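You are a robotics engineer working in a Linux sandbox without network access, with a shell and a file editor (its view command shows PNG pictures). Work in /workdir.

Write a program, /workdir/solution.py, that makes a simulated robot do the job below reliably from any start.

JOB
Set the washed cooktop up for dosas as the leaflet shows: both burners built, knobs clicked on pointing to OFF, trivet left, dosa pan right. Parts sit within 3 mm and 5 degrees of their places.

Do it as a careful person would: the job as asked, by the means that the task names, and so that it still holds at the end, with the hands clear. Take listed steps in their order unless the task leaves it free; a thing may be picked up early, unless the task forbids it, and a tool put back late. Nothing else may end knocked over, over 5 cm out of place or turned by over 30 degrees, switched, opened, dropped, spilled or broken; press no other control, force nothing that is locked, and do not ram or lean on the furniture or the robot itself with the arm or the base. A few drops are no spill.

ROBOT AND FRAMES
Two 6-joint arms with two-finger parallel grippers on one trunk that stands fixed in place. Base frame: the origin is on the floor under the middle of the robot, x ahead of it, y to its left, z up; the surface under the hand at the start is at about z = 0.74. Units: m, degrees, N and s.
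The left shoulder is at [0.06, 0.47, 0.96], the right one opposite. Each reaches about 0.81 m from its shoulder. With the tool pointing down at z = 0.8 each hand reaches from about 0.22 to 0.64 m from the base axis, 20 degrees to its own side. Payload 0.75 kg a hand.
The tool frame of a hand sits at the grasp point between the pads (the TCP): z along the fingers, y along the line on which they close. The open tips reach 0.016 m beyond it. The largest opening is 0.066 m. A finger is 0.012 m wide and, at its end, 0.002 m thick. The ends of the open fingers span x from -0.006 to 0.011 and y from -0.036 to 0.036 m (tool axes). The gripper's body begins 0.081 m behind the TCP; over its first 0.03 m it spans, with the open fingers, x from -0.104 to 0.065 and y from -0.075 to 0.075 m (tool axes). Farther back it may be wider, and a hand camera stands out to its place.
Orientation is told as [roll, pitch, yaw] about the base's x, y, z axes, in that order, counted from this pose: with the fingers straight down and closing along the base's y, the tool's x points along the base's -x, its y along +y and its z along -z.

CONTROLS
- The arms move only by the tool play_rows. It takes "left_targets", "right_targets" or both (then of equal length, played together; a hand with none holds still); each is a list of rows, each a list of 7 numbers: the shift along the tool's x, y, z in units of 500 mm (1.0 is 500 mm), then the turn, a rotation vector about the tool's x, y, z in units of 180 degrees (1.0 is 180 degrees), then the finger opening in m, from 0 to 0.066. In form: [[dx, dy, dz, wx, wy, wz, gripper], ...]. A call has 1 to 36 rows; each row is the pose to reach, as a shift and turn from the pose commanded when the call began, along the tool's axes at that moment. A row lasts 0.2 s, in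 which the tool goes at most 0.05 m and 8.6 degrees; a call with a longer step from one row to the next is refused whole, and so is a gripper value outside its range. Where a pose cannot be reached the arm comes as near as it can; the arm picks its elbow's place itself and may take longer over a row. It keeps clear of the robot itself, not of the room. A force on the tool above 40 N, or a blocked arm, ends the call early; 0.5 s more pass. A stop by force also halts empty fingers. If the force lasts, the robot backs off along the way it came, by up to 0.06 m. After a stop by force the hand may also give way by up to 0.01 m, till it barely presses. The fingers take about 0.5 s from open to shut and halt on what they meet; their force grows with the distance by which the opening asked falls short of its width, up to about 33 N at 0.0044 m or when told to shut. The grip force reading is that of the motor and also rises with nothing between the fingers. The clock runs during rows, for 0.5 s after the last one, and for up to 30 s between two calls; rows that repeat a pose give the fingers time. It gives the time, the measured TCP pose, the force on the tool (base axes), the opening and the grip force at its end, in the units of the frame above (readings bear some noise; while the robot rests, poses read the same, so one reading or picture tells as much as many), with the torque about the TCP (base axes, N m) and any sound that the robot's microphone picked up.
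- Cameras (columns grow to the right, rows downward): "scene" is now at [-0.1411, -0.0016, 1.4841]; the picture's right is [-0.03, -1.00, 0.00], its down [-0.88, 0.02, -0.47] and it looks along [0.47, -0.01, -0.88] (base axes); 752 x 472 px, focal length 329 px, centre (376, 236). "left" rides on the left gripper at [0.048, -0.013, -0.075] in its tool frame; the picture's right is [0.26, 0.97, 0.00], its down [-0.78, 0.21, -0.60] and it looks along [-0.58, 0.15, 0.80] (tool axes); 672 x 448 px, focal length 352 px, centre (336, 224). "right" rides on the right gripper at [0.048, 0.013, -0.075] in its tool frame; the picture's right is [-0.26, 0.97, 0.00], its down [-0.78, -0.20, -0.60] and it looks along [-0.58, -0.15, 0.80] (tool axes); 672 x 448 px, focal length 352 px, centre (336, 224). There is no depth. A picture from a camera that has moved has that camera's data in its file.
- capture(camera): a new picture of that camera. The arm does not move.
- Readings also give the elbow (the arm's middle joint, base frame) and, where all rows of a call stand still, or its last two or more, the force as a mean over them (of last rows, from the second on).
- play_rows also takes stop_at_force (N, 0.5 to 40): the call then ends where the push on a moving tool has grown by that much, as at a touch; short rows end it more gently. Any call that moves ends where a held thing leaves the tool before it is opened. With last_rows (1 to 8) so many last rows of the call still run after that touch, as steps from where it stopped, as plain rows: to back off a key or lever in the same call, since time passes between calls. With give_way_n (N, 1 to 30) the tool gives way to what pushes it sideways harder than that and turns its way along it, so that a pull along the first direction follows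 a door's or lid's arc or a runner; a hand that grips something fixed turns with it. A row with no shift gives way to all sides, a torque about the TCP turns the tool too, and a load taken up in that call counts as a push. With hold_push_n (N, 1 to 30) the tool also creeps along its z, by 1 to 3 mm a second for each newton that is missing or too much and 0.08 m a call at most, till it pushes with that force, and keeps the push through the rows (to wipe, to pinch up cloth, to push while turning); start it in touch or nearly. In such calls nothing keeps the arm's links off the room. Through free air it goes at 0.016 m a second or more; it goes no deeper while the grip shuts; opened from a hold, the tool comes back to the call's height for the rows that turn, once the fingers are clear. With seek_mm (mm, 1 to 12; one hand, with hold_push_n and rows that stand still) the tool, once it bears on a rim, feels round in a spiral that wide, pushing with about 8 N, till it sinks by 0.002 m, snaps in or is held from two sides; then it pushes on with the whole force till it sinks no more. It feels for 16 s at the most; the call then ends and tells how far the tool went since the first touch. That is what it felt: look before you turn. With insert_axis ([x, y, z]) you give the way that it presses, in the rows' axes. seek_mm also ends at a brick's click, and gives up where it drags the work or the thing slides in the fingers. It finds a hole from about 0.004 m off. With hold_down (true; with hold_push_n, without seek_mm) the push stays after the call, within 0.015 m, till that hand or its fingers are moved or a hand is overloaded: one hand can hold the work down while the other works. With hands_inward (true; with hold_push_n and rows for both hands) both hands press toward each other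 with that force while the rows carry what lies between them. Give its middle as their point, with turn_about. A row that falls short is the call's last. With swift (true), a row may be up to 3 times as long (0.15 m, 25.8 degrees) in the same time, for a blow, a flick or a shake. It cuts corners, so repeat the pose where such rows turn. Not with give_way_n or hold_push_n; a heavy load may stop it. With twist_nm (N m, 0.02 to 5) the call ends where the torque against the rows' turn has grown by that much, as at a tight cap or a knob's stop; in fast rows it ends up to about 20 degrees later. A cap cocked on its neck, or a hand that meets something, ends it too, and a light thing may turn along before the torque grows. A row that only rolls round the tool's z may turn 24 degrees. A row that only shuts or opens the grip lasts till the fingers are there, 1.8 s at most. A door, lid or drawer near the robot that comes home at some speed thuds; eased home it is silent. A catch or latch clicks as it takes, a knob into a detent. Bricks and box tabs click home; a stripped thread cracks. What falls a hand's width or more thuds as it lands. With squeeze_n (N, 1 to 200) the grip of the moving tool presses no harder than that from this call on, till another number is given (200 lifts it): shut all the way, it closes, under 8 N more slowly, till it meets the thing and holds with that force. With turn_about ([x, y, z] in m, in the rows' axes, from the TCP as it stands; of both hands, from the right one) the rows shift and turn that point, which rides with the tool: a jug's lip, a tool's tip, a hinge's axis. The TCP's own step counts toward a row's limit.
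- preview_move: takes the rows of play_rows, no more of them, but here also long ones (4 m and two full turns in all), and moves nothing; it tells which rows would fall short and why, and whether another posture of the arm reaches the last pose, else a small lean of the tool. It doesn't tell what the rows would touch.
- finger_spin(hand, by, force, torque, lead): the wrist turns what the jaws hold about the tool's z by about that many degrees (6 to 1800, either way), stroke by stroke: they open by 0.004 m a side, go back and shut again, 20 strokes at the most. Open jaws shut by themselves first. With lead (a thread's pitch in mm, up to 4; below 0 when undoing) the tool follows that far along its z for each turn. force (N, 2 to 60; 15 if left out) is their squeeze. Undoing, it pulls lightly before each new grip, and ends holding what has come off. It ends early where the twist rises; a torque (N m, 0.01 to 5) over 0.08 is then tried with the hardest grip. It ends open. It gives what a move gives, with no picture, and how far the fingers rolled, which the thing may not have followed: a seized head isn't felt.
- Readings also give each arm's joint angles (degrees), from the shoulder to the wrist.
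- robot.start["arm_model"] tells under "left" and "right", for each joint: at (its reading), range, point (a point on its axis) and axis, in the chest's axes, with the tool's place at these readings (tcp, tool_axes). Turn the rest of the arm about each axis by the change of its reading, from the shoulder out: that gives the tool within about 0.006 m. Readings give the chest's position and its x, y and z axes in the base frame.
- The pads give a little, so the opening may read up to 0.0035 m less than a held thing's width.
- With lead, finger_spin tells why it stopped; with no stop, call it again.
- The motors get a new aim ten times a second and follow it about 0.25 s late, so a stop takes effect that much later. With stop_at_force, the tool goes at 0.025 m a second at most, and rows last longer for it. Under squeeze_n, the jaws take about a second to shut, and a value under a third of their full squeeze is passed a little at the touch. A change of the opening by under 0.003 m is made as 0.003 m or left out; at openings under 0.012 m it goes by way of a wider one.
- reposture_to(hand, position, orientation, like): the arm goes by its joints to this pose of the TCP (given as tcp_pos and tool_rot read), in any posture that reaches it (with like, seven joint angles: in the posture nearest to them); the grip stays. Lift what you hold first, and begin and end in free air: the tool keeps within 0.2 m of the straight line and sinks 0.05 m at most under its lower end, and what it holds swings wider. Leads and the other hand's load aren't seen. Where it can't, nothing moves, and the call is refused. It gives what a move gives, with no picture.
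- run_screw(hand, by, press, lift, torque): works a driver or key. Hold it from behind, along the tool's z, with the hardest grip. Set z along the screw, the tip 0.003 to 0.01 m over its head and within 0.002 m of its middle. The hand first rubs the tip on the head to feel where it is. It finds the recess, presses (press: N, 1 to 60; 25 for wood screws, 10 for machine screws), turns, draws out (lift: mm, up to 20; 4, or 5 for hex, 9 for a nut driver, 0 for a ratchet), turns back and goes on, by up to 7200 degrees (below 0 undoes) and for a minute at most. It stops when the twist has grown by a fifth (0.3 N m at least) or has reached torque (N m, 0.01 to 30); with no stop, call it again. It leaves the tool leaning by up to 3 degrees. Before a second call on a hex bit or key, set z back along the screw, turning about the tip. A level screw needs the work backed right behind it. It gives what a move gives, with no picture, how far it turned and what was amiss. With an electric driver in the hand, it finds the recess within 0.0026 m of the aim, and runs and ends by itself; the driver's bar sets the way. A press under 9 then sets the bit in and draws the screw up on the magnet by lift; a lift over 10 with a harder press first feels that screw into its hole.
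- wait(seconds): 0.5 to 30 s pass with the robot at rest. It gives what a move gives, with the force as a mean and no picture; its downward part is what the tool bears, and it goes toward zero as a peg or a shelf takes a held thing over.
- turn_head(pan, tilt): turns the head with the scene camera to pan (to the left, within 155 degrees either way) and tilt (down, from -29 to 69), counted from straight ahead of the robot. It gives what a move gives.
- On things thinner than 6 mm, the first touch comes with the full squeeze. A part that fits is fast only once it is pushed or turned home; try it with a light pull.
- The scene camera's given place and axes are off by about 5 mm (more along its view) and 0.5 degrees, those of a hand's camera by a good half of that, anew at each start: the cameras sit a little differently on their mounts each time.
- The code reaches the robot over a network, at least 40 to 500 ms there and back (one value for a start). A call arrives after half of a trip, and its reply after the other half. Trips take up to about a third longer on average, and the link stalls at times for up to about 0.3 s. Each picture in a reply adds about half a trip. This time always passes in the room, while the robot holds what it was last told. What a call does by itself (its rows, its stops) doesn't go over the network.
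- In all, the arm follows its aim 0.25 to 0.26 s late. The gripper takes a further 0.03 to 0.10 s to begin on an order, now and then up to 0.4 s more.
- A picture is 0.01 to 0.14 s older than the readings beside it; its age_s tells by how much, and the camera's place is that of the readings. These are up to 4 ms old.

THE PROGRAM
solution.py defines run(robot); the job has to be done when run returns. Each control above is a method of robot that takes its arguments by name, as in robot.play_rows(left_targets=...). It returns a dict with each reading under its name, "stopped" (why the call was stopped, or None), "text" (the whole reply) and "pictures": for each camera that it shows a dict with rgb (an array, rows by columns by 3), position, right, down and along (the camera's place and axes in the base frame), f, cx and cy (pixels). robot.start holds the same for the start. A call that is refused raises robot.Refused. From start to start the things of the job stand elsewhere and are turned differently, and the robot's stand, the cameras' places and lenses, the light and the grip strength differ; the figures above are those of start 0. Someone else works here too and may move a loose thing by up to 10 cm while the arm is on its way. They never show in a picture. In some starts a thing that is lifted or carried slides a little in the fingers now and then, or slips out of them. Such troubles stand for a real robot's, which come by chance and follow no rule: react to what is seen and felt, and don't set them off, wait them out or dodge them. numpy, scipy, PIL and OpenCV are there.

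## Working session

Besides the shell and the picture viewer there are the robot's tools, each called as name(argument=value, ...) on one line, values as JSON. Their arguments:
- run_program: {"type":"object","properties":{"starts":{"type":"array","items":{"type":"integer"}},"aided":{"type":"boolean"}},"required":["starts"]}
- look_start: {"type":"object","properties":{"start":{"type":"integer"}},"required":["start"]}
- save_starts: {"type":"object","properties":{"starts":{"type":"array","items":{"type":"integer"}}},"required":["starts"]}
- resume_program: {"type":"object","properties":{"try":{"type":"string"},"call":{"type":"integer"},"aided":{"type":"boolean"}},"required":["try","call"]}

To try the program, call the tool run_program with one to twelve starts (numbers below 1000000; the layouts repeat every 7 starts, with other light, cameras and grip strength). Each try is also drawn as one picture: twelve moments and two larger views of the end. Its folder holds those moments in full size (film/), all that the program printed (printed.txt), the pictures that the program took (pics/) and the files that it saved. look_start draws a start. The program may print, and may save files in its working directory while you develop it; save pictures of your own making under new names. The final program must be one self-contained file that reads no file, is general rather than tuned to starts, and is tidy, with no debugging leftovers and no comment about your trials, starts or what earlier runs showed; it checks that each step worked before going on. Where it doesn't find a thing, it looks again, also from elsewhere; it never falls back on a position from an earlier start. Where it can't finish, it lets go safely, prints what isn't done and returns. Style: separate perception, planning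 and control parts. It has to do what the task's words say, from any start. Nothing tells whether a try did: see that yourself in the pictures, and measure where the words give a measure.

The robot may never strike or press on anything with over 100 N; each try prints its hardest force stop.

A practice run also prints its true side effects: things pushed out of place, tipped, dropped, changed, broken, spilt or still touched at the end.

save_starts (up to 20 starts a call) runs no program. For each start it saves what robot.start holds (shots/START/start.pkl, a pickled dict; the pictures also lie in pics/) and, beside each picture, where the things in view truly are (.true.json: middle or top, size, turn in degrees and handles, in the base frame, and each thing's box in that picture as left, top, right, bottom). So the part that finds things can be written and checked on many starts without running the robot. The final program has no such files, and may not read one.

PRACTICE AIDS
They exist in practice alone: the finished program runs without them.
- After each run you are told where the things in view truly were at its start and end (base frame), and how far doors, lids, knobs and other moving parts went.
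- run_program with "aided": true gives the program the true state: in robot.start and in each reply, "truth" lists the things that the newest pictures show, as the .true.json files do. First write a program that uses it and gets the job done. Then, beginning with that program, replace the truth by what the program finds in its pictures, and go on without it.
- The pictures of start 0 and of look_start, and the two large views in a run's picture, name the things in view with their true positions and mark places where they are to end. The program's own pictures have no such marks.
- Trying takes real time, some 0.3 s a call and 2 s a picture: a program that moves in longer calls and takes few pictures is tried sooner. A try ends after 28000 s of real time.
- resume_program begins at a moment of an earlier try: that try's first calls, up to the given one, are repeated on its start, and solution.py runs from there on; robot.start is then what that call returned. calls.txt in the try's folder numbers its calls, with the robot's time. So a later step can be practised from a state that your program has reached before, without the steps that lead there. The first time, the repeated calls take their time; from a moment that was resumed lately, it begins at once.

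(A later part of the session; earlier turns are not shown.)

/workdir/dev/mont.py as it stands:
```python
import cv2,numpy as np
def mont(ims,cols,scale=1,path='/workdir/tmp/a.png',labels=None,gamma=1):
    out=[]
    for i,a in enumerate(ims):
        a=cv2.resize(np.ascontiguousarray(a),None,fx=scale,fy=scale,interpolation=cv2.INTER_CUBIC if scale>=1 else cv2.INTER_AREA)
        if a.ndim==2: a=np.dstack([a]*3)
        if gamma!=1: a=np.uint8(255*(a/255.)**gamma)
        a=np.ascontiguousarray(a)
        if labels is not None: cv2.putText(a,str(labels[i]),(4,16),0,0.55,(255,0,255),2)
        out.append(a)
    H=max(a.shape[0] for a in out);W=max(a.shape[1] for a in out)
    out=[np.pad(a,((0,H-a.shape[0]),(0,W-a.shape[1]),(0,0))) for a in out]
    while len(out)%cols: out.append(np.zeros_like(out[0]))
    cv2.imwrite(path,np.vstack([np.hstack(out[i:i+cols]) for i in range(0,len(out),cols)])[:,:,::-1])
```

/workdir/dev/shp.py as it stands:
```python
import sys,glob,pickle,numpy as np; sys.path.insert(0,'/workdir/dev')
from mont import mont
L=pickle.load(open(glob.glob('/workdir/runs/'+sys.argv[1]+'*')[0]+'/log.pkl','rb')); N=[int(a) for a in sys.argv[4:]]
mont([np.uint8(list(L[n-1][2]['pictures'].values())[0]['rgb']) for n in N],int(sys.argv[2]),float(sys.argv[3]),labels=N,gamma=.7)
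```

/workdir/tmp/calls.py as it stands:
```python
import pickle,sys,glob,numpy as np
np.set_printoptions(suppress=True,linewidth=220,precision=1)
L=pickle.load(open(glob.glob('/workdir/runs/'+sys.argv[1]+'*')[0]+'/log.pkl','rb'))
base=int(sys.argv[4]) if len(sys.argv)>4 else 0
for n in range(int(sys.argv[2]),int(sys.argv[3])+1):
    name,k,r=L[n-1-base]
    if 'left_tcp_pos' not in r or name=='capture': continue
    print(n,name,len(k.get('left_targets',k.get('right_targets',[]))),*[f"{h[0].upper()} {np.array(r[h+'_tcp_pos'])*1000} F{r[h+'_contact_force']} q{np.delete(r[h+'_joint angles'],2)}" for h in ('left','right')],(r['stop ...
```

```bash
cd /workdir; cat dev/p8_grips.py dev/p9_arm.py
```

```text
from p7_paths import *  #dev

# ======================================================================================
# Planning 2: which hand takes a part, how, and where it puts it.
# ======================================================================================

HALF_TIP = 0.0048
NEAR, FAR = 0.04, 0.12  # how far the hand stands back from a grip to look at the part


@dataclass
class Grip:
    """Tool poses in a part's frame: those it goes through in `taking` the part, the one it has while `holding` it,
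    and those for `leaving` it, from the first touch on. It holds at the gap `width`; it comes and goes with `opening`."""
    taking: list
    holding: np.ndarray
    leaving: list
    width: float
    opening: float
    cost: float

    def turned(self, angle):
        spin = flat_pose(0, 0, 0, angle)
        return replace(self, taking=[spin @ tool for tool in self.taking], holding=spin @ self.holding,
                       leaving=[spin @ tool for tool in self.leaving])


def backed(tool, distance):
    return shifted(tool, -distance * tool[:3, 2])


def grips(point, heading, width, opening, tilts, lean=0.0, depth=0.0, cost=0.0):
    """Grips across `heading`, tilted about the closing line and leaning along it; lengths in mm.
    The fingertips go `depth` past the point or, with no depth, down to its height."""
    found = []
    for tilt in tilts:
        for spin in (0, 180):
            axes = rot_z(heading) @ rot_x(lean) @ tool_facing(0, tilt, spin)
            tip = np.multiply(point, MM) + (depth * MM * axes[:, 2] if depth else HALF_TIP * abs(axes[2, 0]) * UP)
            tool = pose(tip - axes @ FINGERTIP, axes)
            found.append(Grip([tool], tool, [tool], width * MM, opening * MM, cost + (tilt / 25) ** 2))
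    return found


def tray_grips(spin):
    """A tray's inner lip lies flat on the table. Rocking about the inner fingertip raises that side of the tray and
    works the lip up the pad. A tray hangs square to the fingers, so a hand that has to tilt to reach its place
    lands it on one edge and lets it swing flat between the fingers."""
    def raising(x, z, angle):
        return hinge(np.array([x, 0, z]) * MM, rot_y(-angle))

    def taking(tilt):
        tool = grips((68, 0, 0), 90, 43, 52, (tilt,))[spin].holding
        return [raising(46.5, 0, angle) @ tool for angle in np.linspace(0, 23, 7)]

    def leaving(tilt):
        lip, rim, edge = apply(landed, np.array([(46.5, 0, 2), (89.5, 0, 10.5), (0, -87 * np.sign(tilt), 9)]) * MM)
        swings = [hinge(lip, turn(unit(rim - lip) * angle * DEG)) for angle in np.linspace(tilt, 0, 5 if tilt else 1)]
        creep = np.array([0, 0.11 * MM * tilt, 0])
        return [shifted(swings[0] @ landed @ holding, edge - apply(swing, edge) - creep) for swing in swings]

    holding = grips((66.5, 0, 7), 90, 43, 52, (0,), lean=-17, depth=11.2)[spin].holding @ pose((1.5 * MM, 0, 0))
    landed = raising(-88, 12, 3.5)
    takings = [(taking(tilt), (tilt / 7) ** 2) for tilt in (0, -5, 5, -10, 10)]
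    leavings = [(leaving(tilt), (tilt / 20) ** 2) for tilt in range(-30, 31, 5)]
    return [Grip(take, holding, leave, 43 * MM, 52 * MM, first + last)
            for take, first in takings for leave, last in leavings]


def cup_grips(tilts):
    return grips((0, 0, 55), 0, 57.4, 66, tilts, depth=10)


GRIPS = {
    Cup: cup_grips(range(0, 41, 5)),
    ToppledCup: [replace(grip, taking=[CUP_ON_ITS_SIDE @ flat_pose(0, 0, 0, roll) @ grip.holding],
                         cost=((tilt - 50) / 25) ** 2 + (roll / 15) ** 2)
                 for tilt in range(30, 86, 5) for grip in cup_grips([tilt]) for roll in range(-30, 31, 15)],
    Crown: grips((0, 0, 0.5), 0, 56.8, 66, range(0, 36, 5)),
    Knob: grips((0, 0, 20.5), 0, 12, 24, range(-24, 25, 8)) + [
        grip for heading in range(0, 180, 15) for grip in grips((0, 0, 2), heading, 42, 54, (-20, 0, 20), cost=6)],
    Tray: tray_grips(0) + tray_grips(1),
    Support: grips((71, 0, 24), 90, 53.5, 66, range(-30, 31, 6), depth=13),
    Trivet: [grip for point, heading in (((48.2, -7, 0.5), 90), ((-48.4, -6, 0.5), 90), ((0, 42.7, 0.5), 0),
                                         ((0, -42.8, 0.5), 0))
             for grip in grips(point, heading, 17, 29, range(-24, 25, 8))],
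}


# The open fingers go down on either side of the cup, into the tray's hole, and push its lip to and fro.
CENTRING = [replace(grip, taking=[grip.holding, shifted(grip.holding, (0.018, 0, 0))])
            for grip in grips((3, 0, -6.5), 0, 66, 66, range(0, 46, 5))]


def centring_stroke(tool, way):
    """How far the open fingers go this way until they touch the lip of a tray that sits in the frame's middle."""
    points = apply(tool, finger_points(OPEN, np.linspace(0, 0.3, 35)))
    points = points[points[:, 2] < max(Tray.LIP_TOP, points[:, 2].min() + MM)]
    aside = points @ np.cross(way, UP)
    return (np.sqrt(np.maximum(Tray.HOLE ** 2 - aside ** 2, 0)) - points @ way).min()


def room(relief, tool, opening):
    """How near the gripper comes to anything, but for its fingertips to what lies under them."""
    body, fingers = apply(tool, BODY), apply(tool, finger_points(opening))
    for berth in (0.0175, 0.0125, 0.0075, 0.005, 0.0025):
        if relief.above(body, berth).min() > berth and relief.above(fingers, berth).min() > -0.008:
            return berth
    return 0.0


def posture_cost(joints):
    """Prefers postures far from the joints' ends and with a bent elbow, which is the steadier."""
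    margin = joint_margin(joints)
    return np.inf if margin < 1 else (max(12 - margin, 0) / 6) ** 2 + (max(58 - joints[ELBOW], 0) / 14) ** 2


def stance_cost(hand, relief, tools, opening):
    """How awkward it is to come to the first of these tool poses and to leave from the last; infinite if impossible."""
    cost = posture_cost(hand.joints_for(tools[0]))
    if np.isfinite(cost):
        cost = (cost + posture_cost(hand.joints_for(shifted(tools[-1], 0.04 * UP)))) / 2
    if not np.isfinite(cost):
        return np.inf
    tools = [backed(tools[0], NEAR), backed(tools[0], NEAR / 2), *tools[:-2:3], *tools[-2:]]
    leg = leg_through(hand, tools)
    if leg is None or min(map(joint_margin, leg)) < 0:
        return np.inf
    least = min(room(relief, tool, opening) for tool in tools)
    return cost + (0.01 / least) ** 2 if least else np.inf


@dataclass
class Move:
    hand: Hand
    grip: Grip
    goal: np.ndarray
    cost: float


class Stances:
    """For a part's pose: the cheapest of its like turns for each hand and grip, as (cost, turn)."""

    def __init__(self, relief, shape, part_pose):
        self.relief, self.shape, self.pose, self.known = relief, shape, part_pose, {}
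        self.eased = shifted(part_pose, way_out(relief, shape, part_pose))

    def cost(self, hand, grip, tools):
        placed = [*(self.pose @ tools), self.eased @ tools[-1]]
        return stance_cost(hand, self.relief, placed, grip.opening)

    def best(self, hand, grip, taking):
        tools = grip.taking if taking else grip.leaving[::-1]
        key = (hand, np.array(tools).tobytes())
            self.known[key] = min((self.cost(hand, grip, flat_pose(0, 0, 0, angle) @ tools), angle)
                                  for angle in range(0, 360, self.shape.period or 10))


def best_move(hands, source, target):
    """The cheapest way to bring a part from one pose to another with a single grip."""
    best = Move(None, None, None, np.inf)
    for hand in hands:
        if max(norm(end.pose[:3, 3] - hand.linkage.shoulder) for end in (source, target)) > 0.85:
            continue
        for grip in GRIPS[type(source.shape)]:
            leaving, last_turn = target.best(hand, grip, taking=False)
            if grip.cost + leaving < best.cost:
                taking, first_turn = source.best(hand, grip, taking=True)
                if grip.cost + leaving + taking < best.cost:
                    goal = target.pose @ flat_pose(0, 0, 0, last_turn - first_turn)
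                    best = Move(hand, grip.turned(first_turn), goal, grip.cost + leaving + taking)
    return best


def plan_move(world, part, goal, stopovers, detour=6.0):
    """The next move toward the goal: straight there, or to a stopover for another grip or the other hand."""
    relief, hands, upright = Relief(world, [part]), world.hands.values(), part.shape.guises[0]
    source, target = Stances(relief, part.shape, part.pose), Stances(relief, upright, goal)
    best = best_move(hands, source, target)
    for stopover in stopovers if best.cost > detour + 4 else ():
        middle = Stances(relief, upright, stopover)
        first = best_move(hands, source, middle)
        if first.cost + detour < best.cost:
            cost = first.cost + detour + best_move(hands, middle, target).cost
            best = replace(first, cost=cost) if cost < best.cost else best
    return best if np.isfinite(best.cost) else None


def plan_adjustment(world, part, goal):
    """The best hand and grip for shifting a part that already lies close to its goal."""
    kind = type(part.shape)
    stances = Stances(Relief(world, world.parts), part.shape, goal) if kind is Tray else Stances(
        Relief(world, [part]), part.shape, part.pose)
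    turned = yaw_of(inverse(goal) @ part.pose)
    like, moves = turned - wrap(turned, kind.period) if kind.period else 0, []
    for hand in world.hands.values():
        for grip in CENTRING if kind is Tray else GRIPS[kind]:
            cost, angle = stances.best(hand, grip, taking=True)
            moves.append(Move(hand, grip.turned(angle), goal @ flat_pose(0, 0, 0, like), grip.cost + cost))
    return min((move for move in moves if np.isfinite(move.cost)), key=lambda move: move.cost, default=None)
from p8b_pan import *  #dev

# ======================================================================================
# Control 1: moving the soft arms.
# ======================================================================================

JOINT_STIFFNESS = np.array([0.75, 4.6, 4.0, 0.6, 1.1, 0.18])  # N m a degree
LOAD_FRICTION = np.array([0, 0.44, 0.44, 0, 0, 0])  # of what a load adds to the torque
STILL = np.array([0.07, 0.1, 0.12, 0.06, 0.06, 0.15])  # degrees; a joint that has less to go is left at rest
STRETCHED = 68  # degrees at the elbow
FAST, CARRY, SLOW, CREEP = 0.035, 0.026, 0.010, 0.004  # m a row


class Setback(Exception):
    """A step didn't go as planned; it may be tried again."""


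class Impasse(Exception):
    """The job can't go on."""


class Link:
    """The robot's controls, with the newest readings and the sounds that were heard."""

    def __init__(self, robot):
        self.robot, self.readings, self.sounds = robot, robot.start, ""

    def call(self, control, **arguments):
        try:
            reply = getattr(self.robot, control)(**arguments)
        except self.robot.Refused as refusal:
            log("REFUSED", control, refusal)  #dev
            raise Setback(str(refusal)) from refusal
        log_call(control, arguments, reply)  #dev
        self.sounds += str(reply.get("heard", ""))
        if "left_tcp_pos" in reply:
            self.readings = reply
        return reply

    def capture(self, camera):
        return Picture(self.call("capture", camera=camera)["pictures"][camera])


class Arm:
    """Leads each joint's aim ahead of where it is to be, by its sag and its friction."""

    def __init__(self, link, hand):
        self.link, self.hand, self.name = link, hand, hand.name
        self.aim = read_tool(link.readings, self.name)
        self.opening, self.first_gap = OPEN, OPEN
        self.load = 0.0
        self.bias, self.extra_friction, self.last_ways = np.zeros((3, 6))

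    @property
    def joints(self):
        return self.hand.linkage.joints(read_tool(self.link.readings, self.name))

    @property
    def tool(self):
        return self.hand.tool(self.joints)

    @property
    def gap(self):
        return self.link.readings[self.name + "_finger_gap"]

    def reposture(self, tool):
        angles = Rotation.from_matrix(tool[:3, :3] @ FINGERS_DOWN).as_euler("xyz", degrees=True)
        like = np.insert(self.hand.linkage.joints(tool), 2, 0)
        try:
            reply = self.link.call("reposture_to", hand=self.name, position=tool[:3, 3].tolist(),
                                   orientation=angles.tolist(), like=like.tolist())
            self.aim = read_tool(reply, self.name) if reply["stopped"] else tool
        except Setback:
            self.aim = read_tool(self.link.readings, self.name)

    def halt(self):
        """After a stop the robot aims at a pose that it doesn't tell; this makes it aim where the arm is."""
        self.load = max(self.load, 0.0)
        self.reposture(self.hand.linkage.tool(self.joints + self.lead(self.joints, np.zeros(6))))

    def row(self, aim):
        return [*(difference(self.aim, aim) / np.repeat([0.5, np.pi], 3)).tolist(), self.opening]

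    def yielding(self, joints, force):
        """How far the joints give under a force at the TCP."""
        return self.hand.linkage.jacobian(joints).T @ force / DEG / JOINT_STIFFNESS

    def lead(self, joints, ways):
        """How far the aim has to be ahead of joints that move these ways (1, -1, or 0 at rest). In a stretched arm
        the friction of shoulder or elbow would read as a large force, unless the other leans the same way."""
        if joints[ELBOW] < STRETCHED and self.load > 3:
            ways = np.where(ways == 0, 0.5 * np.r_[0, ways[ELBOW], ways[SHOULDER], 0, 0, 0], ways)
        give = self.yielding(joints, self.load * UP) if self.load else np.zeros(6)
        friction = joint_friction(joints) + self.extra_friction + (self.load > 0) * LOAD_FRICTION * np.abs(give)
        return ways * friction - gravity_sag(joints) + self.bias + give

    def aims_along(self, path):
        """The aims that take the joints along a path. At the end they let up, so that the joints don't creep on."""
        ways, aims = np.zeros(6), []
        for index, joints in enumerate(path):
            ahead = path[index:] - joints
            moves = np.abs(ahead) > STILL
            ways = np.where(moves.any(0), np.sign(ahead[moves.argmax(0), range(6)]), ways)
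            if index == 0:
                aims.append(joints + self.lead(joints, 0.6 * ways))
            aims.append(joints + self.lead(joints, ways))
        self.last_ways = ways
        aims += [aims[-1], aims[-1], path[-1] + self.lead(path[-1], 0 * ways)]
        return [self.hand.linkage.tool(aim) for aim in aims]

    def learn(self, wanted):
        """Takes what a free move fell short by, or a resting joint drifted by, into the next one."""
        short = wanted - self.joints
        short -= (self.last_ways == 0) * np.clip(short, -STILL, STILL)
        log("  short", wanted - self.joints, self.last_ways.astype(int), "bias", self.bias, "fr", self.extra_friction)  #dev
        self.bias = np.clip(self.bias + short - 0.8 * np.clip(short, -0.5, 0.5) * np.abs(self.last_ways), -2, 2)
        self.extra_friction = np.clip(self.extra_friction + 0.1 * np.clip(short, -0.5, 0.5) * self.last_ways, -0.2, 0.4)

    def follow(self, legs, pace, **options):
        follow({self: legs}, pace, **options)

    def glide(self, target, pace, **options):
        self.follow([straight(self.hand, self.tool, target)], pace, **options)

    def settle(self, target, point=(0, 0, 0), tolerance=1.0 * MM, height_tolerance=4 * MM, tries=5):
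        """Corrects until a point of the tool is at its place, by the nimble wrist alone where that will do."""
        allowed = np.array([tolerance, tolerance, height_tolerance, 1.5 * DEG, 1.5 * DEG, 0.7 * DEG])

        def miss(joints):
            tool = self.hand.tool(joints)
            return np.r_[apply(tool, point) - apply(target, point),
                         turn_vector(tool[:3, :3] @ target[:3, :3].T)] / allowed

        stuck = 0
        for _ in range(tries):
            joints = self.joints
            log("  settle", miss(joints) * allowed / U6)  #dev
            if norm(miss(joints)[:2]) < 1 and np.abs(miss(joints)).max() < 1:
                return
            goal = improved(joints, miss, [3, 4, 5])
            if np.abs(miss(goal)).max() < 0.75:
                self.follow([np.array([joints, goal])], CREEP)
            else:
                self.glide(target, CREEP)
            stuck += norm((miss(self.joints) * allowed)[:3]) > max(4 * MM, 0.75 * norm((miss(joints) * allowed)[:3]))
            if stuck == 3:
                raise Setback("the hand is blocked")
        log("  settle gave up", miss(self.joints) * allowed / U6)  #dev

    def relax(self):
        """Stops pressing or bearing, and stays where it is."""
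        self.load = 0.0
        self.glide(self.tool, CREEP, free=False)

    def set_opening(self, opening, rows=3, **options):
        self.opening = float(np.clip(opening, 0, OPEN))
        play({self: [self.aim] * rows}, **options)
        self.first_gap = self.gap


def play(moves, **options):
    """Plays rows that take each arm through its aims, in calls of the allowed length. Tells why they stopped, if so."""
    steps, previous = [], [arm.aim for arm in moves]
    for aims in zip(*moves.values()):
        strides = [difference(first, last) for first, last in zip(previous, aims)]
        count = 1 + int(max(max(norm(stride[:3]) / 0.048, norm(stride[3:]) / (8.3 * DEG)) for stride in strides))
        steps += [[first @ nudge(stride * (index + 1) / count) for first, stride in zip(previous, strides)]
                  for index in range(count)]
        previous = aims
    link = next(iter(moves)).link
    for first in range(0, len(steps), 36):
        chunks = dict(zip(moves, zip(*steps[first:first + 36])))
        rows = {arm.name + "_targets": [arm.row(aim) for aim in chunk] for arm, chunk in chunks.items()}
        reply = link.call("play_rows", **rows, **options)
        for arm, chunk in chunks.items():
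            arm.aim = chunk[-1]
            if reply["stopped"] or "hold_push_n" in options:
                arm.halt()
        if reply["stopped"]:
            return reply["stopped"]
    return None


def paced(arms, legs, pace):
    """The joints of legs that these arms go together, one set a row, starting and ending gently."""
    lengths = []
    for arm, leg in zip(arms, legs):
        tools = [arm.hand.linkage.tool(joints) for joints in leg]
        steps = [difference(first, last) for first, last in zip(tools, tools[1:])]
        lengths.append([max(norm(step[:3]), 0.27 * norm(step[3:]), 1e-9) for step in steps])
    rows = np.r_[0, np.cumsum(np.max(lengths, axis=0))] / pace
    count = int(np.ceil(rows[-1] + min(rows[-1], 2)))
    speeds = np.minimum(np.minimum(np.arange(count) + 1, count - np.arange(count)), 3)
    marks = np.cumsum(speeds) / speeds.sum() * rows[-1]
    return [np.array([np.interp(marks, rows, column) for column in leg.T]).T for leg in legs]


def follow(routes, pace, free=True, **options):
    """Moves each arm along its legs of joints. The move is `free` if nothing holds the hands back."""
    if any(leg is None for legs in routes.values() for leg in legs):
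        raise Setback("a pose is out of reach")
    stages = [paced(routes, legs, pace) for legs in zip(*routes.values()) if np.ptp(legs, axis=1).max() > 0.01]
    paths = {arm: np.vstack([arm.joints] + [stage[index] for stage in stages]) for index, arm in enumerate(routes)}
    if stopped := play({arm: arm.aims_along(path) for arm, path in paths.items()}, **options):
        raise Setback(stopped)
    for arm, path in paths.items() if free else ():
        arm.learn(path[-1])
```

```bash
cd /workdir; python3 dev/shp.py 073_start56 2 1 291 293 301 304; sed -n 1,210p dev/p4_shapes.py
```

```text
from p3_kinematics import *  #dev

# ======================================================================================
# Perception 2: the things of the job. Each has its origin in the middle of its foot.
# `hulls` are convex pieces that cover it; `period` is the turn after which it looks the same.
# ======================================================================================


def rim_points(radius, height, count=16, centre=(0, 0), arc=(0, 360)):
    angle = np.linspace(*arc, count) * DEG
    return np.c_[centre[0] + radius * np.cos(angle), centre[1] + radius * np.sin(angle), np.full(count, height)]


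def drum(*rims, count=21):
    """A convex hull round (radius, height) pairs in mm."""
    return np.vstack([rim_points(radius * MM, height * MM, count) for radius, height in rims])


def hoop(*rims):
    """Convex pieces of a ring whose section has these (radius, height) corners in mm."""
    return [np.vstack([rim_points(radius * MM, height * MM, 3, arc=(angle, angle + 20)) for radius, height in rims])
            for angle in range(0, 360, 20)]


def block(xs, ys, zs):
    return np.array([(x, y, z) for x in xs for y in ys for z in zs], float)


PLATFORM = block((-0.3, 0.185), (-0.62, 0.62), (0.835,))
ARM_BASES = [rim_points(0.11, 1.0, centre=(0.06, 0.47 * side)) for side in (-1, 1)]
CUP_ON_ITS_SIDE = pose((-0.038, 0, 0.01435), rot_y(73.1))


class Cooktop:
    """Its origin lies on the top, halfway between the burners; x points to the back."""
    name, period, height, roughness, least_support = "cooktop", 360, 0.0, 0.0, 0.5
    ABOVE_TABLE = 0.0937
    BURNER_Y, DIAL_X, WELL_RADIUS = 0.135, -0.1657, 0.0834
    FRONT, BACK, HALF_WIDTH = -0.2047, 0.1258, 0.2698
    SOCKET_TOP, DIAL_TOP = -0.0428, 0.0019
    LABELS = ((0.037, 0.0), (0.0, 0.0459), (-0.012, -0.0449))
    hulls = [block((FRONT, BACK), (-HALF_WIDTH, HALF_WIDTH), (0,))]
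    SURROUNDINGS = (block((0.18, 0.4), (-0.24, 0.24), (0.06,)), block((0.21, 0.4), (-0.24, 0.24), (0.32,)),
                    block((0.39, 0.6), (-1.2, 1.2), (0.6,)), block((0.073, 0.085), (0.27, 0.292), (-0.037,)))

    def __init__(self):
        lines = [rectangle(self.FRONT, self.BACK, -self.HALF_WIDTH, self.HALF_WIDTH, 0, 0, weight=0.25, step=3 * MM)]
        sockets = []
        for y in (-self.BURNER_Y, self.BURNER_Y):
            lines.append(circle(self.WELL_RADIUS, 0, 1, centre=(0, y), step=2 * MM))
            lines.append(circle(0.0265, self.DIAL_TOP, -1, centre=(self.DIAL_X, y), weight=0.5))
            for label_x, label_y in np.add(self.LABELS, (self.DIAL_X, y)):
                lines.append(rectangle(label_x - 0.0054, label_x + 0.0054, label_y - 0.0139, label_y + 0.0139,
                                       0.0002, 1))
            sockets += [circle(radius, self.SOCKET_TOP, sign, centre=(0, y), weight=0.5)
                        for radius, sign in ((0.024, -1), (0.0184, 1))]
        self.top, self.sockets = Outline.join(lines), Outline.join(sockets)

    def outline(self, eye):
        points = self.sockets.points
        crossing = points + (eye - points) * -points[:, 2:] / (eye[2] - points[:, 2:])
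        off_burner = np.hypot(crossing[:, 0], crossing[:, 1] - np.sign(points[:, 1]) * self.BURNER_Y)
        lines = [self.top, self.sockets[off_burner < self.WELL_RADIUS - 3 * MM]]
        for y in (-self.BURNER_Y, self.BURNER_Y):
            lines += flanks((0.0027, 0.003), (0.0027, 0.011), eye, -1, YELLOW, centre=(self.DIAL_X, y))
        return Outline.join(lines)


class Part:
    """A loose part. A search tries it at `scan_turns`; `least_support` of its outline has to show.
    Once it has been found, another turn of it has to fit better by `least_lead` to be believed."""
    period, roughness, scan_turns, least_support, least_lead = 0, 0.0, (0,), 0.45, 0.025

    @property
    def guises(self):
        """The ways in which it can come to rest, upright first."""
        return [self]

    @cached_property
    def height(self):
        return max(hull[:, 2].max() for hull in self.hulls)

    @cached_property
    def skin(self):
        return np.unique(np.vstack(self.hulls).round(5), axis=0)

    @cached_property
    def radius(self):
        return np.hypot(*self.skin[:, :2].T).max()


class Cup(Part):
    name = "burner cup"
    BODY = Lathe([(0, 0), (15, 0), (15, 30.2), (28.7, 45.1), (28.7, 64.7), (10.9, 64.7), (10.9, 69.8), (9.5, 72.2),
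                  (0, 72.2)], rims=(1, 3, 4, 5, 6))
    BORE = circle(0.0078, 0.0722, 1)
    hulls = [drum((15, 0), (15, 30)), drum((15, 30), (29, 45), (29, 65)), drum((11, 65), (11, 72.5))]

    @property
    def guises(self):
        return [Cup(), ToppledCup()]

    def outline(self, eye):
        body = self.BODY.outline(eye, 0)
        return Outline.join([body, self.BORE]) if eye[2] > self.BORE.points[0, 2] else body


class ToppledCup(Cup):
    """A cup that lies on its side, its top toward +x."""
    period, scan_turns = 360, range(0, 360, 20)
    hulls = [apply(CUP_ON_ITS_SIDE, hull) for hull in Cup.hulls]

    def outline(self, eye):
        return Cup().outline(apply(inverse(CUP_ON_ITS_SIDE), eye)).moved(CUP_ON_ITS_SIDE)


class Crown(Part):
    name, roughness = "burner crown", 0.6 * MM
    BODY = Lathe([(14, 0), (29, 0), (29, 8.2), (23.3, 15.8), (13.6, 15.8)], rims=range(5))
    hulls = [drum((29, 0), (29, 8.1), (23.2, 15.8))]

    def outline(self, eye):
        edges = self.BODY.outline(eye, -1, YELLOW, inner_weight=0.25)
        outer = edges[edges.channel == YELLOW]
        return Outline.join([edges, Outline.of(outer.points, outer.tangent, outer.out, 0)])


class Knob(Part):
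    """Its pointer shows along x; glare on the fin can hide it."""
    name, period, scan_turns, least_lead = "knob", 360, range(0, 360, 30), 0.1
    SKIRT = Lathe([(0, 0), (21.5, 0), (20, 13.8), (8, 18.8), (0, 18.8)], rims=(1, 2))
    FIN = np.array([(20, -3.1), (20, 3.1), (0, 5.7), (-19.4, 5.2), (-19.4, -5.2), (0, -5.7)]) * MM
    TOP = 0.0323
    POINTER = rectangle(0.0037, 0.019, -0.0016, 0.0016, TOP, -1, weight=1.5, trim=0.3 * MM)
    hulls = [drum((22.4, 0), (21, 15)), np.vstack([np.c_[FIN, np.full(6, 0.015)], np.c_[FIN, np.full(6, TOP)]])]

    def outline(self, eye):
        skirt = self.SKIRT.outline(eye, 1, inner_weight=0)
        crossing = skirt.points + (eye - skirt.points) * (0.022 - skirt.points[:, 2:]) / (eye[2] - skirt.points[:, 2:])
        behind_fin = (np.abs(crossing[:, :2]) < (0.028, 0.011)).all(1)
        fin = Outline.join(prism(self.FIN, 0.015, self.TOP, eye, 1))
        clear = ~self.SKIRT.pierced(fin.points, fin.points - eye) & (fin.points[:, 2] > 0.017)
        return Outline.join([skirt[~behind_fin & (skirt.weight > 0)], fin[clear], self.POINTER])


class Tray(Part):
    name, roughness, least_support = "drip tray", 0.8 * MM, 0.3
    HOLE, LIP_TOP = 0.048, 0.0015
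    RIM, LIP = circle(0.0878, 0.0105, 0, step=1.5 * MM), circle(0.049, 0.0015, 0, step=1.5 * MM)
    hulls = hoop((46.5, 0), (46.5, 4), (89.5, 9), (86, 14))

    def outline(self, eye):
        edges = Outline.join([silhouette(self.RIM, 0.0017, 0.0017, eye, 1),
                              silhouette(self.LIP, 0.0024, 0.0024, eye, -1)])
        return Outline.join([edges, tinted(edges, 0, 0.5)])


class Support(Part):
    name, period = "pan support", 90
    RING = circle(0.096, 0.0026, 1, step=2 * MM)
    PRONG = np.array([(44, 27.5), (66, 22.5), (84, 11.7), (89, 8), (98, 8), (98, 27.5), (96, 30.8), (45.7, 30.8)]) * MM
    PRONG_FRAMES = [pose(rotation=rot_z(angle) @ rot_x(90)) for angle in (0, 90, 180, 270)]
    hulls = hoop((90.4, 0), (90.4, 7), (102, 7), (102, 0)) + [
        apply(frame, [(r * MM, z * MM, side * MM) for r, z in ((44, 27), (44, 30.8), (98, 30.8), (98, 7), (89, 7))
                      for side in (-1, 1)]) for frame in PRONG_FRAMES]

    def outline(self, eye):
        lines = [silhouette(self.RING, 0.0056, 0.0038, eye, side) for side in (-1, 1)]
        for frame in self.PRONG_FRAMES:
            edges = Outline.join(prism(self.PRONG, -1.1 * MM, 1.1 * MM, apply(inverse(frame), eye), 1)).moved(frame)
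            lines.append(edges[edges.points[:, 2] > 0.0125])
        return Outline.join(lines)


class Trivet(Part):
    """Its crossed prongs lie toward +y."""
    name, period, roughness, scan_turns, least_support = "trivet", 360, 1.0 * MM, range(0, 180, 9), 0.3
    OUTSIDE = Outline.join([chain(np.c_[side, (4.3, 4.3)] * MM, 1) for side in (
        ((48.4, -47), (48.4, 47)), ((52, 43), (-52, 43)), ((-48.4, 47), (-48.4, -47)), ((-52, -43), (52, -43)))])
    INSIDE = Outline.join([chain(np.c_[side, (4.3, 4.3)] * MM, 1) for side in (
        ((47, -21), (47, 6)), ((14, 42.4), (-15, 42.4)), ((-48.4, 8), (-48.4, -20)), ((-27, -42.7), (26, -42.7)))])
    PRONGS = Outline.join([chain(np.c_[corners, np.full(len(corners), 7)] * MM, 1, trim=0.3 * MM) for corners in (
        ((-29.8, -31.1), (-19.7, -21.9), (-23.4, -16.2), (-38.2, -24.3)),
        ((38.4, -25.6), (22.4, -15.1), (15.5, -17.9), (28.5, -30.9)),
        ((-37.5, 10.5), (-34.2, 15.7), (-21, 22.3), (-17.9, 32.5)),
        ((16.9, 32.9), (19.7, 25.2), (18.2, 20.1), (20.8, 15.1), (26.1, 18.8), (34.4, 14), (38.9, 8.2)))])
    hulls = [block(xs, ys, (0, 9)) * MM for side in (-1, 1) for xs, ys in (
        ((39 * side, 57.5 * side), (-52, 0, 52)), ((-57.5, 0, 57.5), (34 * side, 52 * side)),
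        ((17 * side, 40 * side), (15, 35)), ((17 * side, 40 * side), (-15, -35)))]

    def outline(self, eye):
        edges = Outline.join([silhouette(self.OUTSIDE, 0.0085, 0.0043, eye, 1),
                              silhouette(self.INSIDE, 0.0085, 0.0043, eye, -1), self.PRONGS])
        return Outline.join([edges, tinted(edges, 1)])


class Pan(Part):
    """Its ears lie along x."""
    name, period = "dosa pan", 180
    HALF_EAR = np.array([(121.3, -32, 19.7), (134.2, -26.5, 20.5), (149.3, -20.8, 21.4), (161.3, -14.9, 22.1),
                         (169.2, -9.9, 22.7), (173.6, -3.8, 23)]) * MM
    EAR = np.vstack([HALF_EAR, HALF_EAR[::-1] * [1, -1, 1]])
    RIM = Outline.join([circle(0.1237, 0.0206, 1, step=2 * MM, arc=(18 + half, 162 + half)) for half in (0, 180)])
    EARS = Outline.join([chain(ear, 1, trim=0) for ear in (EAR, EAR * [-1, -1, 1])])
    hulls = [drum((100, 0), (125.5, 20.5), (123.5, 24), count=73)] + [
        np.vstack([ear + 3 * MM * UP, ear - 1.5 * MM * UP]) for ear in (EAR, EAR * [-1, 1, 1])]

    def outline(self, eye):
        return Outline.join([silhouette(self.RIM, 0.1 * MM, 0.8 * MM, eye, 1),
                             silhouette(self.EARS, 0.8 * MM, 1.5 * MM, eye, 1)])
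```

View /workdir/tmp/a.png

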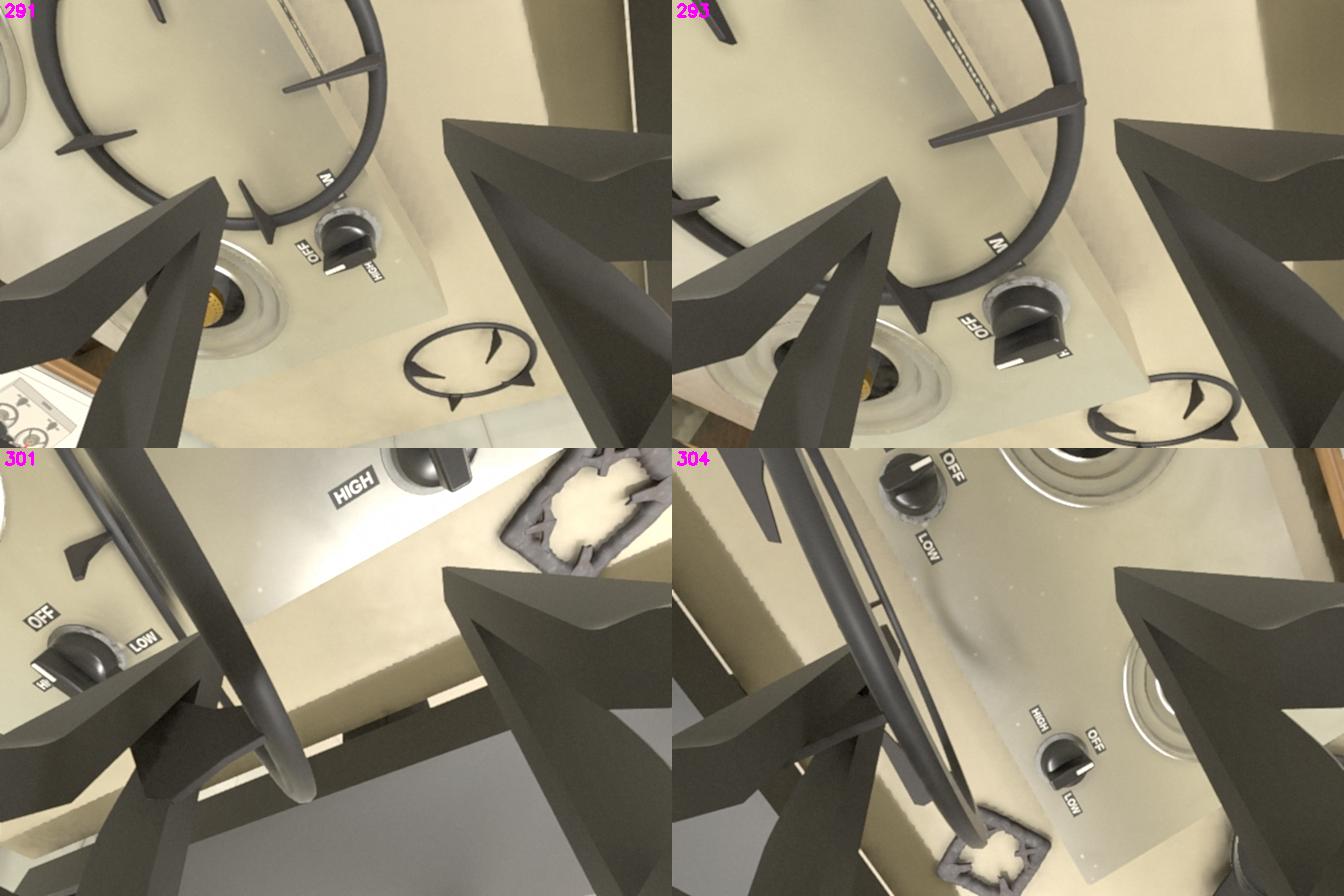

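```bash
cd /workdir; grep -v "short" runs/073_start50/log.txt | awk -F'[][ ]' '($2>=28 && $2<=75)' | cut -c1-200 | head -120; python3 tmp/calls.py 073_start50 48 58 | cut -c1-260
```

```text
[29 80s] mount right 0.973 [-0.94 -1.96  1.18 -0.13 -0.11 -0.18]
[29 80s]   fit right cooktop  OK sup 0.958 len 326 sur 1.41 [ 6.85  9.51  8.53  2.31  0.28 -3.09] sd [0.44 0.13 0.48 0.19 0.15 0.17]
[29 80s]   fit right cooktop  OK sup 0.959 len 607 sur 2.61 [-1.03 -1.83 -0.05 -0.26 -0.85  0.23] sd [0.06 0.05 0.05 0.02 0.03 0.02]
[29 80s]   fit right cooktop  OK sup 0.939 len 474 sur 1.98 [ 0.45  1.17  1.03  0.11 -0.08  0.11] sd [0.07 0.05 0.07 0.03 0.03 0.03]
[29 80s]   fit right cooktop  OK sup 0.938 len 333 sur 1.59 [-1.21  0.45 -0.22  0.11 -0.02  0.19] sd [0.07 0.05 0.29 0.08 0.06 0.02]
[29 80s]   fit right cooktop  OK sup 0.912 len 439 sur 1.57 [-0.43  1.04  0.46  0.11 -0.14  0.14] sd [0.04 0.07 0.15 0.05 0.06 0.01]
[29 80s]   fit right cooktop  OK sup 0.899 len 432 sur 1.13 [-0.54 -0.12 -0.05 -0.09 -0.12  0.05] sd [0.06 0.07 0.11 0.04 0.04 0.02]
[29 80s] calibrated right [-0.76 -0.09  0.28  0.8   1.03 -4.32  0.08  0.1 ] [583.58 -53.2  835.23]
[31 91s]   sighting dosa pan [ 615.74 -461.04  741.53] 0.892 2.06
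[31 91s]   sighting dosa pan [596.44 288.09 741.53] 0.414 0.639
[31 91s]   sighting dosa pan [317.45 425.53 741.53] 0.382 0.476
[31 91s]   fit scene dosa pan  OK sup 0.926 len 79 sur 0.752 [-0.98  0.56  0.74 -0.18 -0.22 -0.07] sd [1.75 1.12 1.65 0.3  0.25 0.28]
[31 91s] found Pan [ 614.81 -460.34  741.88] -2.93 0.242 2.06 False
[31 91s]   sighting pan support [329.32 461.91 741.5 ] 0.711 2.05
[31 91s]   sighting pan support [606.38 320.51 741.5 ] 0.689 2.03
[31 91s]   sighting pan support [ 302.37 -501.17  741.5 ] 0.393 0.801
[31 91s]   sighting pan support [605.96 320.   741.5 ] 0.364 2.03
[31 91s]   fit scene pan support  OK sup 0.927 len 228 sur 1.45 [-0.76  0.04  3.12  0.05 -0.25 -0.02] sd [1.23 0.22 1.4  0.23 0.22 0.29]
[31 91s] found Support [329.78 461.25 742.97] 47.8 0.206 2.05 False
[31 91s]   fit scene pan support  OK sup 0.914 len 151 sur 0.826 [ 0.13 -0.74  0.75 -0.16 -0.26  0.01] sd [1.72 0.52 1.59 0.28 0.24 0.38]
[31 91s] found Support [606.92 319.98 741.97] 39.7 0.268 2.03 False
[31 91s]   sighting drip tray [ 298.59 -496.1   741.6 ] 0.654 1.74
[31 91s]   sighting drip tray [284.08 221.32 741.6 ] 0.609 1.75
[31 91s]   sighting drip tray [ 952.34 -232.77  741.6 ] 0.446 1.4
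[31 91s]   sighting drip tray [950.4  -33.46 741.6 ] 0.441 1.33
[31 91s]   fit scene drip tray  OK sup 0.627 len 159 sur 0.787 [ 5.24  0.08  0.73  0.04 -0.03  0.  ] sd [1.02 0.6  1.65 0.37 0.37 0.14]
[31 91s] found Tray [289.31 221.19 742.51] 0.0039 0.0759 1.75 False
[31 91s]   fit scene drip tray  OK sup 0.598 len 170 sur 0.806 [ 5.79  0.22 -0.51  0.13 -0.08  0.02] sd [1.1  1.24 1.74 0.31 0.35 0.13]
[31 91s] found Tray [ 304.18 -496.16  741.22] 0.0128 0.223 1.74 False
[31 91s]   sighting trivet [ 335.17 -312.29  741.58] 0.583 1.93
[31 91s]   sighting trivet [862.99  87.61 741.58] 0.341 0.822
[31 91s]   sighting trivet [901.93 -96.65 741.58] 0.326 0.782
[31 91s]   fit scene trivet  OK sup 0.579 len 197 sur 0.55 [-0.13 -0.28  0.6   0.14 -0.12 -0.03] sd [0.84 1.16 1.74 0.38 0.39 0.6 ]
[31 91s] found Trivet [ 335.01 -312.15  742.01] -91 0.172 1.93 False
[31 91s]   sighting burner cup [346.09  -4.6  741.6 ] 0.787 1.77
[31 91s]   sighting burner cup [343.81  83.72 741.6 ] 0.768 1.77
[31 91s]   sighting burner cup [209.96 -64.5  741.6 ] 0.678 1.03
[31 91s]   sighting burner cup [322.02 -98.08 741.6 ] 0.592 0.99
[31 91s]   fit scene burner cup  OK sup 0.795 len 59 sur 0.201 [-0.03 -0.   -0.01 -0.02 -0.08 -0.  ] sd [1.33 0.54 1.73 0.39 0.4  0.13]
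[31 91s] found Cup [346.03  -4.61 741.61] -0.000219 0.0774 1.77 False
[31 91s]   fit scene burner cup  OK sup 0.793 len 59 sur 0.235 [ 0.14 -0.02 -0.06  0.03 -0.09  0.  ] sd [1.34 0.59 1.73 0.39 0.4  0.13]
[31 91s] found Cup [343.9   83.7  741.57] 0.000665 0.0891 1.77 False
[31 91s]   sighting burner crown [239.56 -68.81 741.57] 0.894 1.74
[31 91s]   sighting burner crown [ 351.18 -102.59  741.57] 0.886 1.77
[31 91s]   sighting burner crown [530.33  69.16 835.27] 0.415 0.591
[31 91s]   sighting burner crown [ 523.12 -172.46  835.27] 0.392 0.627
[31 91s]   fit scene burner crown  OK sup 0.796 len 86 sur 0.242 [ 0.04  0.03 -0.34  0.02  0.05  0.  ] sd [1.19 0.49 1.73 0.41 0.41 0.13]
[31 91s] found Crown [ 351.15 -102.56  741.3 ] 0.000596 0.0555 1.77 False
[31 91s]   fit scene burner crown  OK sup 0.784 len 59 sur 0.133 [-0.41  0.   -0.21  0.    0.01  0.  ] sd [1.09 0.48 1.83 0.41 0.42 0.13]
[31 91s] found Crown [239.09 -68.81 741.41] 0.000204 0.012 1.74 False
[31 91s]   sighting knob [ 348.2  -191.72  741.55] 0.828 1.65
[31 91s]   sighting knob [235.14  75.56 741.55] 0.732 1.54
[31 91s]   sighting knob [521.48  76.34 835.25] 0.558 0.884
[31 91s]   sighting knob [334.02 272.35 741.55] 0.514 1
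[31 91s]   fit scene knob  OK sup 0.752 len 29 sur 0.306 [-0.25 -0.21 -0.01 -0.03 -0.    1.18] sd [1.3  0.86 1.77 0.41 0.41 3.05]
[31 91s] found Knob [ 347.89 -191.64  741.54] -52.6 0.0266 1.65 False
[31 91s]   fit scene knob  OK sup 0.7 len 20 sur 0.369 [-0.65  0.25  0.01 -0.02  0.01  1.42] sd [1.5  0.79 1.85 0.41 0.42 3.09]
[31 91s] found Knob [234.48  75.38 741.56] 37.7 0.0241 1.54 False
[31 91s] CHECKPOINT 31
[31 91s] ===== left burner cup left  tilt 25 25 w 57.4 cost 2.16 goal [ -0.  135.  -69.9] -30
[33 120s]   fit left burner cup  OK sup 0.837 len 246 sur 0.575 [-0.53 -0.33  0.81 -0.01  0.14 -0.01] sd [0.3  0.16 0.23 0.15 0.18 0.24]
[35 124s]   fit left burner cup  OK sup 0.797 len 308 sur 1.25 [ 0.01 -0.54 -0.36 -0.06  0.07  0.06] sd [0.14 0.07 0.09 0.07 0.1  0.22]
[35 124s]   settle [ 0.49  0.78  0.26 -0.04 -0.08  0.11]
[35 124s] TRUTH before Cup [344.  85. 776.] z [740. 813.] yaw -83 tilt 0 | est-true [-1.06 -1.36  2.11] dyaw 0 lean 0.133
[36 128s] at grip [ 0.34 -0.69  1.29  0.09  0.01 -0.13] dz -1.31
[37 130s] gap 56.7 33
[37 130s] aside [-5.  0. 12.]
[39 133s]   fit left burner cup held OK sup 0.771 len 264 sur 0.645 [-0.79 -0.5   0.05  0.06 -0.05  0.12] sd [0.09 0.06 0.05 0.07 0.07 3.74]
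[39 133s] gap 56.7 in hand [-0.86  0.36  1.36  0.19 -0.08  0.04] [-1.1, 2.8, -3.7]
[39 133s] INHAND lifted true [11.2   0.79 21.02] est [12.4   0.08 21.37]
[39 133s] TRUTH lifted Cup [338.  87. 815.] z [778. 852.] yaw -83 tilt 0 | est-true [-2.12 -1.91  1.3 ] dyaw 0 lean 0.429
[41 140s]   fit left cooktop  OK sup 0.905 len 94 sur 0.575 [ 0.01  0.29 -0.31  0.03  0.04  0.01] sd [0.43 0.12 0.2  0.09 0.11 0.16]
[41 140s]   fit left burner cup held OK sup 0.748 len 261 sur 0.653 [-0.38  0.38  0.03  0.31  0.12 -0.01] sd [0.1  0.06 0.05 0.07 0.08 3.78]
[41 140s] gap 56.7 in hand [-1.23  0.73  1.39  0.5   0.04  0.04] [-1.8, 2.4, -2.8]
[43 144s]   fit left cooktop  OK sup 0.903 len 91 sur 0.831 [ 0.04 -0.15  0.23 -0.04  0.02  0.02] sd [0.42 0.13 0.16 0.07 0.08 0.15]
[43 144s]   fit left burner cup held OK sup 0.769 len 262 sur 0.856 [ 0.01 -0.28 -0.06 -0.27  0.02  0.  ] sd [0.1  0.07 0.04 0.07 0.07 3.79]
[43 144s] INHAND hover true [11.67  1.35 19.74] est [12.68  0.1  21.26]
[43 144s] TRUTH hover Cup [586.  84. 839.] z [802. 876.] yaw -114 tilt 0 | est-true [-2.08 -2.15  0.32] dyaw 0 lean 0.134
[43 144s]   settle [ 0.01 -0.18  0.69 -0.08  0.1   0.12]
[44 148s] down [-0.19 -0.5  -0.03] [ 0.17 -0.17  0.23] [3.0, -3.0, -1.3]
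[46 150s] INHAND down true [12.9   1.8  19.35] est [12.68  0.1  21.26]
[46 150s] TRUTH down Cup [585.  85. 801.] z [764. 837.] yaw -114 tilt 0 | est-true [-1.4  -3.32  0.49] dyaw 0 lean 0.157
[50 163s]   fit left cooktop  OK sup 0.672 len 268 sur 0.458 [-0.12 -0.22 -0.07 -0.03  0.    0.  ] sd [0.39 0.09 0.31 0.12 0.14 0.16]
[50 163s]   fit left burner cup  OK sup 0.858 len 224 sur 0.49 [ 0.52 -0.2   0.28 -0.04 -0.09 -0.  ] sd [0.4  0.4  0.2  0.35 0.36 0.17]
[50 163s] MISFIT left burner cup [ 0.35 -0.43  0.24] lean 0.09 yaw 0
[50 163s] TRUTH left Cup [585.  85. 800.] z [764. 837.] yaw -114 tilt 0 | est-true [-0.83 -3.46  1.84] dyaw 0 lean 0.0701
[50 163s] CHECKPOINT 50
[50 163s] ===== right burner cup right  tilt 10 10 w 57.4 cost 0.901 goal [   0.  -135.   -69.9] 10
[53 178s]   fit right burner cup  OK sup 0.863 len 223 sur 1.61 [ 0.79  0.28  1.81  0.08 -0.15 -0.01] sd [0.34 0.34 0.21 0.3  0.3  0.19]
[55 182s]   fit right burner cup  BAD sup 0.0267 len 231 sur 0.403 [ 0.2   0.15 -0.   -0.   -0.   -0.02] sd [0.4  0.4  0.45 0.32 0.32 0.18]
[55 182s]   fit right burner cup  BAD sup 0.102 len 229 sur 0.905 [ 6.53 -2.35 -0.47 -0.22  0.01 -0.  ] sd [1.04 1.02 0.58 0.96 0.96 0.2 ]
[55 182s] MISSING burner cup [345.28  -3.77 742.34]
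[55 182s] SETBACK the burner cup is not where it was
[58 194s]   fit right cooktop  OK sup 0.881 len 352 sur 1.07 [-0.12  0.64 -0.27  0.2  -0.01  0.03] sd [0.07 0.09 0.21 0.06 0.1  0.03]
[58 194s]   sighting burner cup [255.17 -45.88 741.26] 0.687 0.645
[58 194s]   sighting burner cup [322.01  91.7  741.26] 0.516 0.58
[58 194s]   sighting burner cup [ 387.07 -128.14  834.96] 0.451 0.553
[60 203s]   fit right cooktop  OK sup 0.921 len 195 sur 0.899 [-0.11  0.43 -0.04  0.12  0.08  0.06] sd [0.11 0.21 0.3  0.08 0.07 0.04]
[60 203s]   sighting burner cup [325.73  68.74 741.26] 0.513 0.673
[60 203s]   sighting burner cup [390.13 -13.48 834.96] 0.507 0.459
[60 203s]   sighting burner cup [344.24 168.64 741.26] 0.468 0.603
[62 211s]   fit right cooktop  OK sup 0.902 len 363 sur 1.54 [-0.28  0.59 -0.13  0.23  0.08  0.02] sd [0.11 0.12 0.14 0.05 0.04 0.04]
[62 211s]   sighting burner cup [341.25 -56.19 741.13] 0.528 0.603
[62 211s]   sighting burner cup [316.18 100.68 741.13] 0.522 0.524
[62 211s]   sighting burner cup [ 382.98 -126.42  834.83] 0.456 0.556
[64 218s]   sighting burner cup [509.78  70.06 834.83] 0.708 0.925
[64 218s]   sighting burner cup [311.81 -94.54 741.13] 0.658 0.874
[64 218s]   sighting burner cup [312.26  60.17 741.13] 0.459 0.955
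[66 226s]   fit left cooktop  OK sup 0.874 len 81 sur 0.557 [ 0.14  0.    0.4   0.06 -0.05 -0.02] sd [0.26 0.39 0.71 0.1  0.15 0.07]
[66 226s]   fit left drip tray  OK sup 0.607 len 395 sur 0.633 [-0.15  0.1   0.23 -0.17  0.12 -0.  ] sd [0.1  0.36 0.41 0.15 0.17 0.1 ]
[66 226s]   fit left burner crown  OK sup 0.728 len 305 sur 2.02 [ 0.45 -0.66 -2.11 -0.04  0.04 -0.01] sd [0.14 0.12 0.54 0.34 0.36 0.1 ]
[66 226s]   fit left burner crown  OK sup 0.747 len 312 sur 1.73 [ 0.48 -0.59 -2.   -0.01  0.09  0.  ] sd [0.1  0.08 0.48 0.36 0.34 0.1 ]
[66 226s]   fit left knob  OK sup 0.849 len 76 sur 1.23 [ 0.33 -0.95 -0.82 -0.02  0.    2.28] sd [0.23 0.35 0.75 0.37 0.37 1.09]
[66 226s]   sighting burner cup [319.22  81.65 741.06] 0.435 0.494
[66 226s]   sighting burner cup [331.15 161.15 741.06] 0.415 0.524
[66 226s]   sighting burner cup [244.27 164.17 741.06] 0.394 0.535
[69 238s]   fit right cooktop  OK sup 0.913 len 190 sur 0.997 [ 0.08  0.27  1.31  0.06 -0.13  0.04] sd [0.3  0.31 0.39 0.12 0.11 0.09]
[69 238s]   fit right trivet  OK sup 0.489 len 575 sur 1.13 [ 0.11  0.33  0.45  0.06 -0.21 -0.29] sd [0.09 0.11 0.4  0.28 0.35 0.12]
[69 238s]   fit right burner crown  OK sup 0.741 len 242 sur 2.46 [-0.74  0.82  0.93 -0.05  0.15  0.01] sd [0.18 0.28 0.48 0.29 0.32 0.11]
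[69 238s]   fit right knob  OK sup 0.871 len 77 sur 1.56 [ 0.72 -0.42 -0.13 -0.05 -0.03  4.  ] sd [0.19 0.37 0.88 0.34 0.36 0.85]
48 play_rows 11 L [576.4  97.6 862.8] F[6.6, -4.2, -0.1] q[34.7 47.7 56.6  4.6 50.9 -6.7] R [ 284.8 -521.5 1080.9] F[0.2, 0.4, -0.2] q[-12.  -25.  110.5  -1.   93.3  -8.4] 
49 play_rows 29 L [578.6  83.8 916.7] F[2.3, -2.0, -0.9] q[ 36.3  43.8  54.8   1.5  51.5 150.2] R [ 284.8 -521.5 1080.9] F[0.3, 0.1, -0.1] q[-12.  -25.  110.5  -1.   93.3  -8.4] 
51 play_rows 25 L [ 278.   517.8 1079.9] F[-2.8, 0.0, -1.1] q[-13.6 -25.2 110.8   1.3  95.  -13. ] R [ 284.8 -521.5 1080.9] F[-0.5, -0.1, 1.0] q[-12.  -25.  110.5  -1.   93.3  -8.4] 
52 play_rows 32 L [ 278.2  518.  1080.1] F[-1.7, -0.8, -0.7] q[-13.6 -25.2 110.8   1.3  95.  -13. ] R [318.6   3.  921.5] F[2.9, 5.0, 0.6] q[  64.9   35.1   65.3  -10.1   73.6 -109.7] 
54 play_rows 11 L [ 278.3  518.1 1080.2] F[-1.7, -1.2, 0.1] q[-13.6 -25.1 110.7   1.3  95.  -13. ] R [333.3   2.1 845.3] F[-2.2, -5.6, -0.8] q[  63.4   41.    69.8  -10.8   63.1 -109.1] 
56 play_rows 36 L [ 278.5  518.3 1080.3] F[-1.6, 0.1, 0.3] q[-13.6 -25.1 110.7   1.3  95.  -13. ] R [336.2  38.4 958.5] F[-1.0, -1.1, -5.1] q[ 62.4  32.9  63.4  -2.9  63.9 120.9] 
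57 play_rows 9 L [ 278.5  518.3 1080.3] F[-1.0, -0.4, -0.6] q[-13.6 -25.1 110.7   1.3  95.  -13. ] R [336.1  42.7 974.5] F[1.6, 2.9, -0.7] q[ 62.2  32.   62.4  -1.7  64.  157.4] 
```

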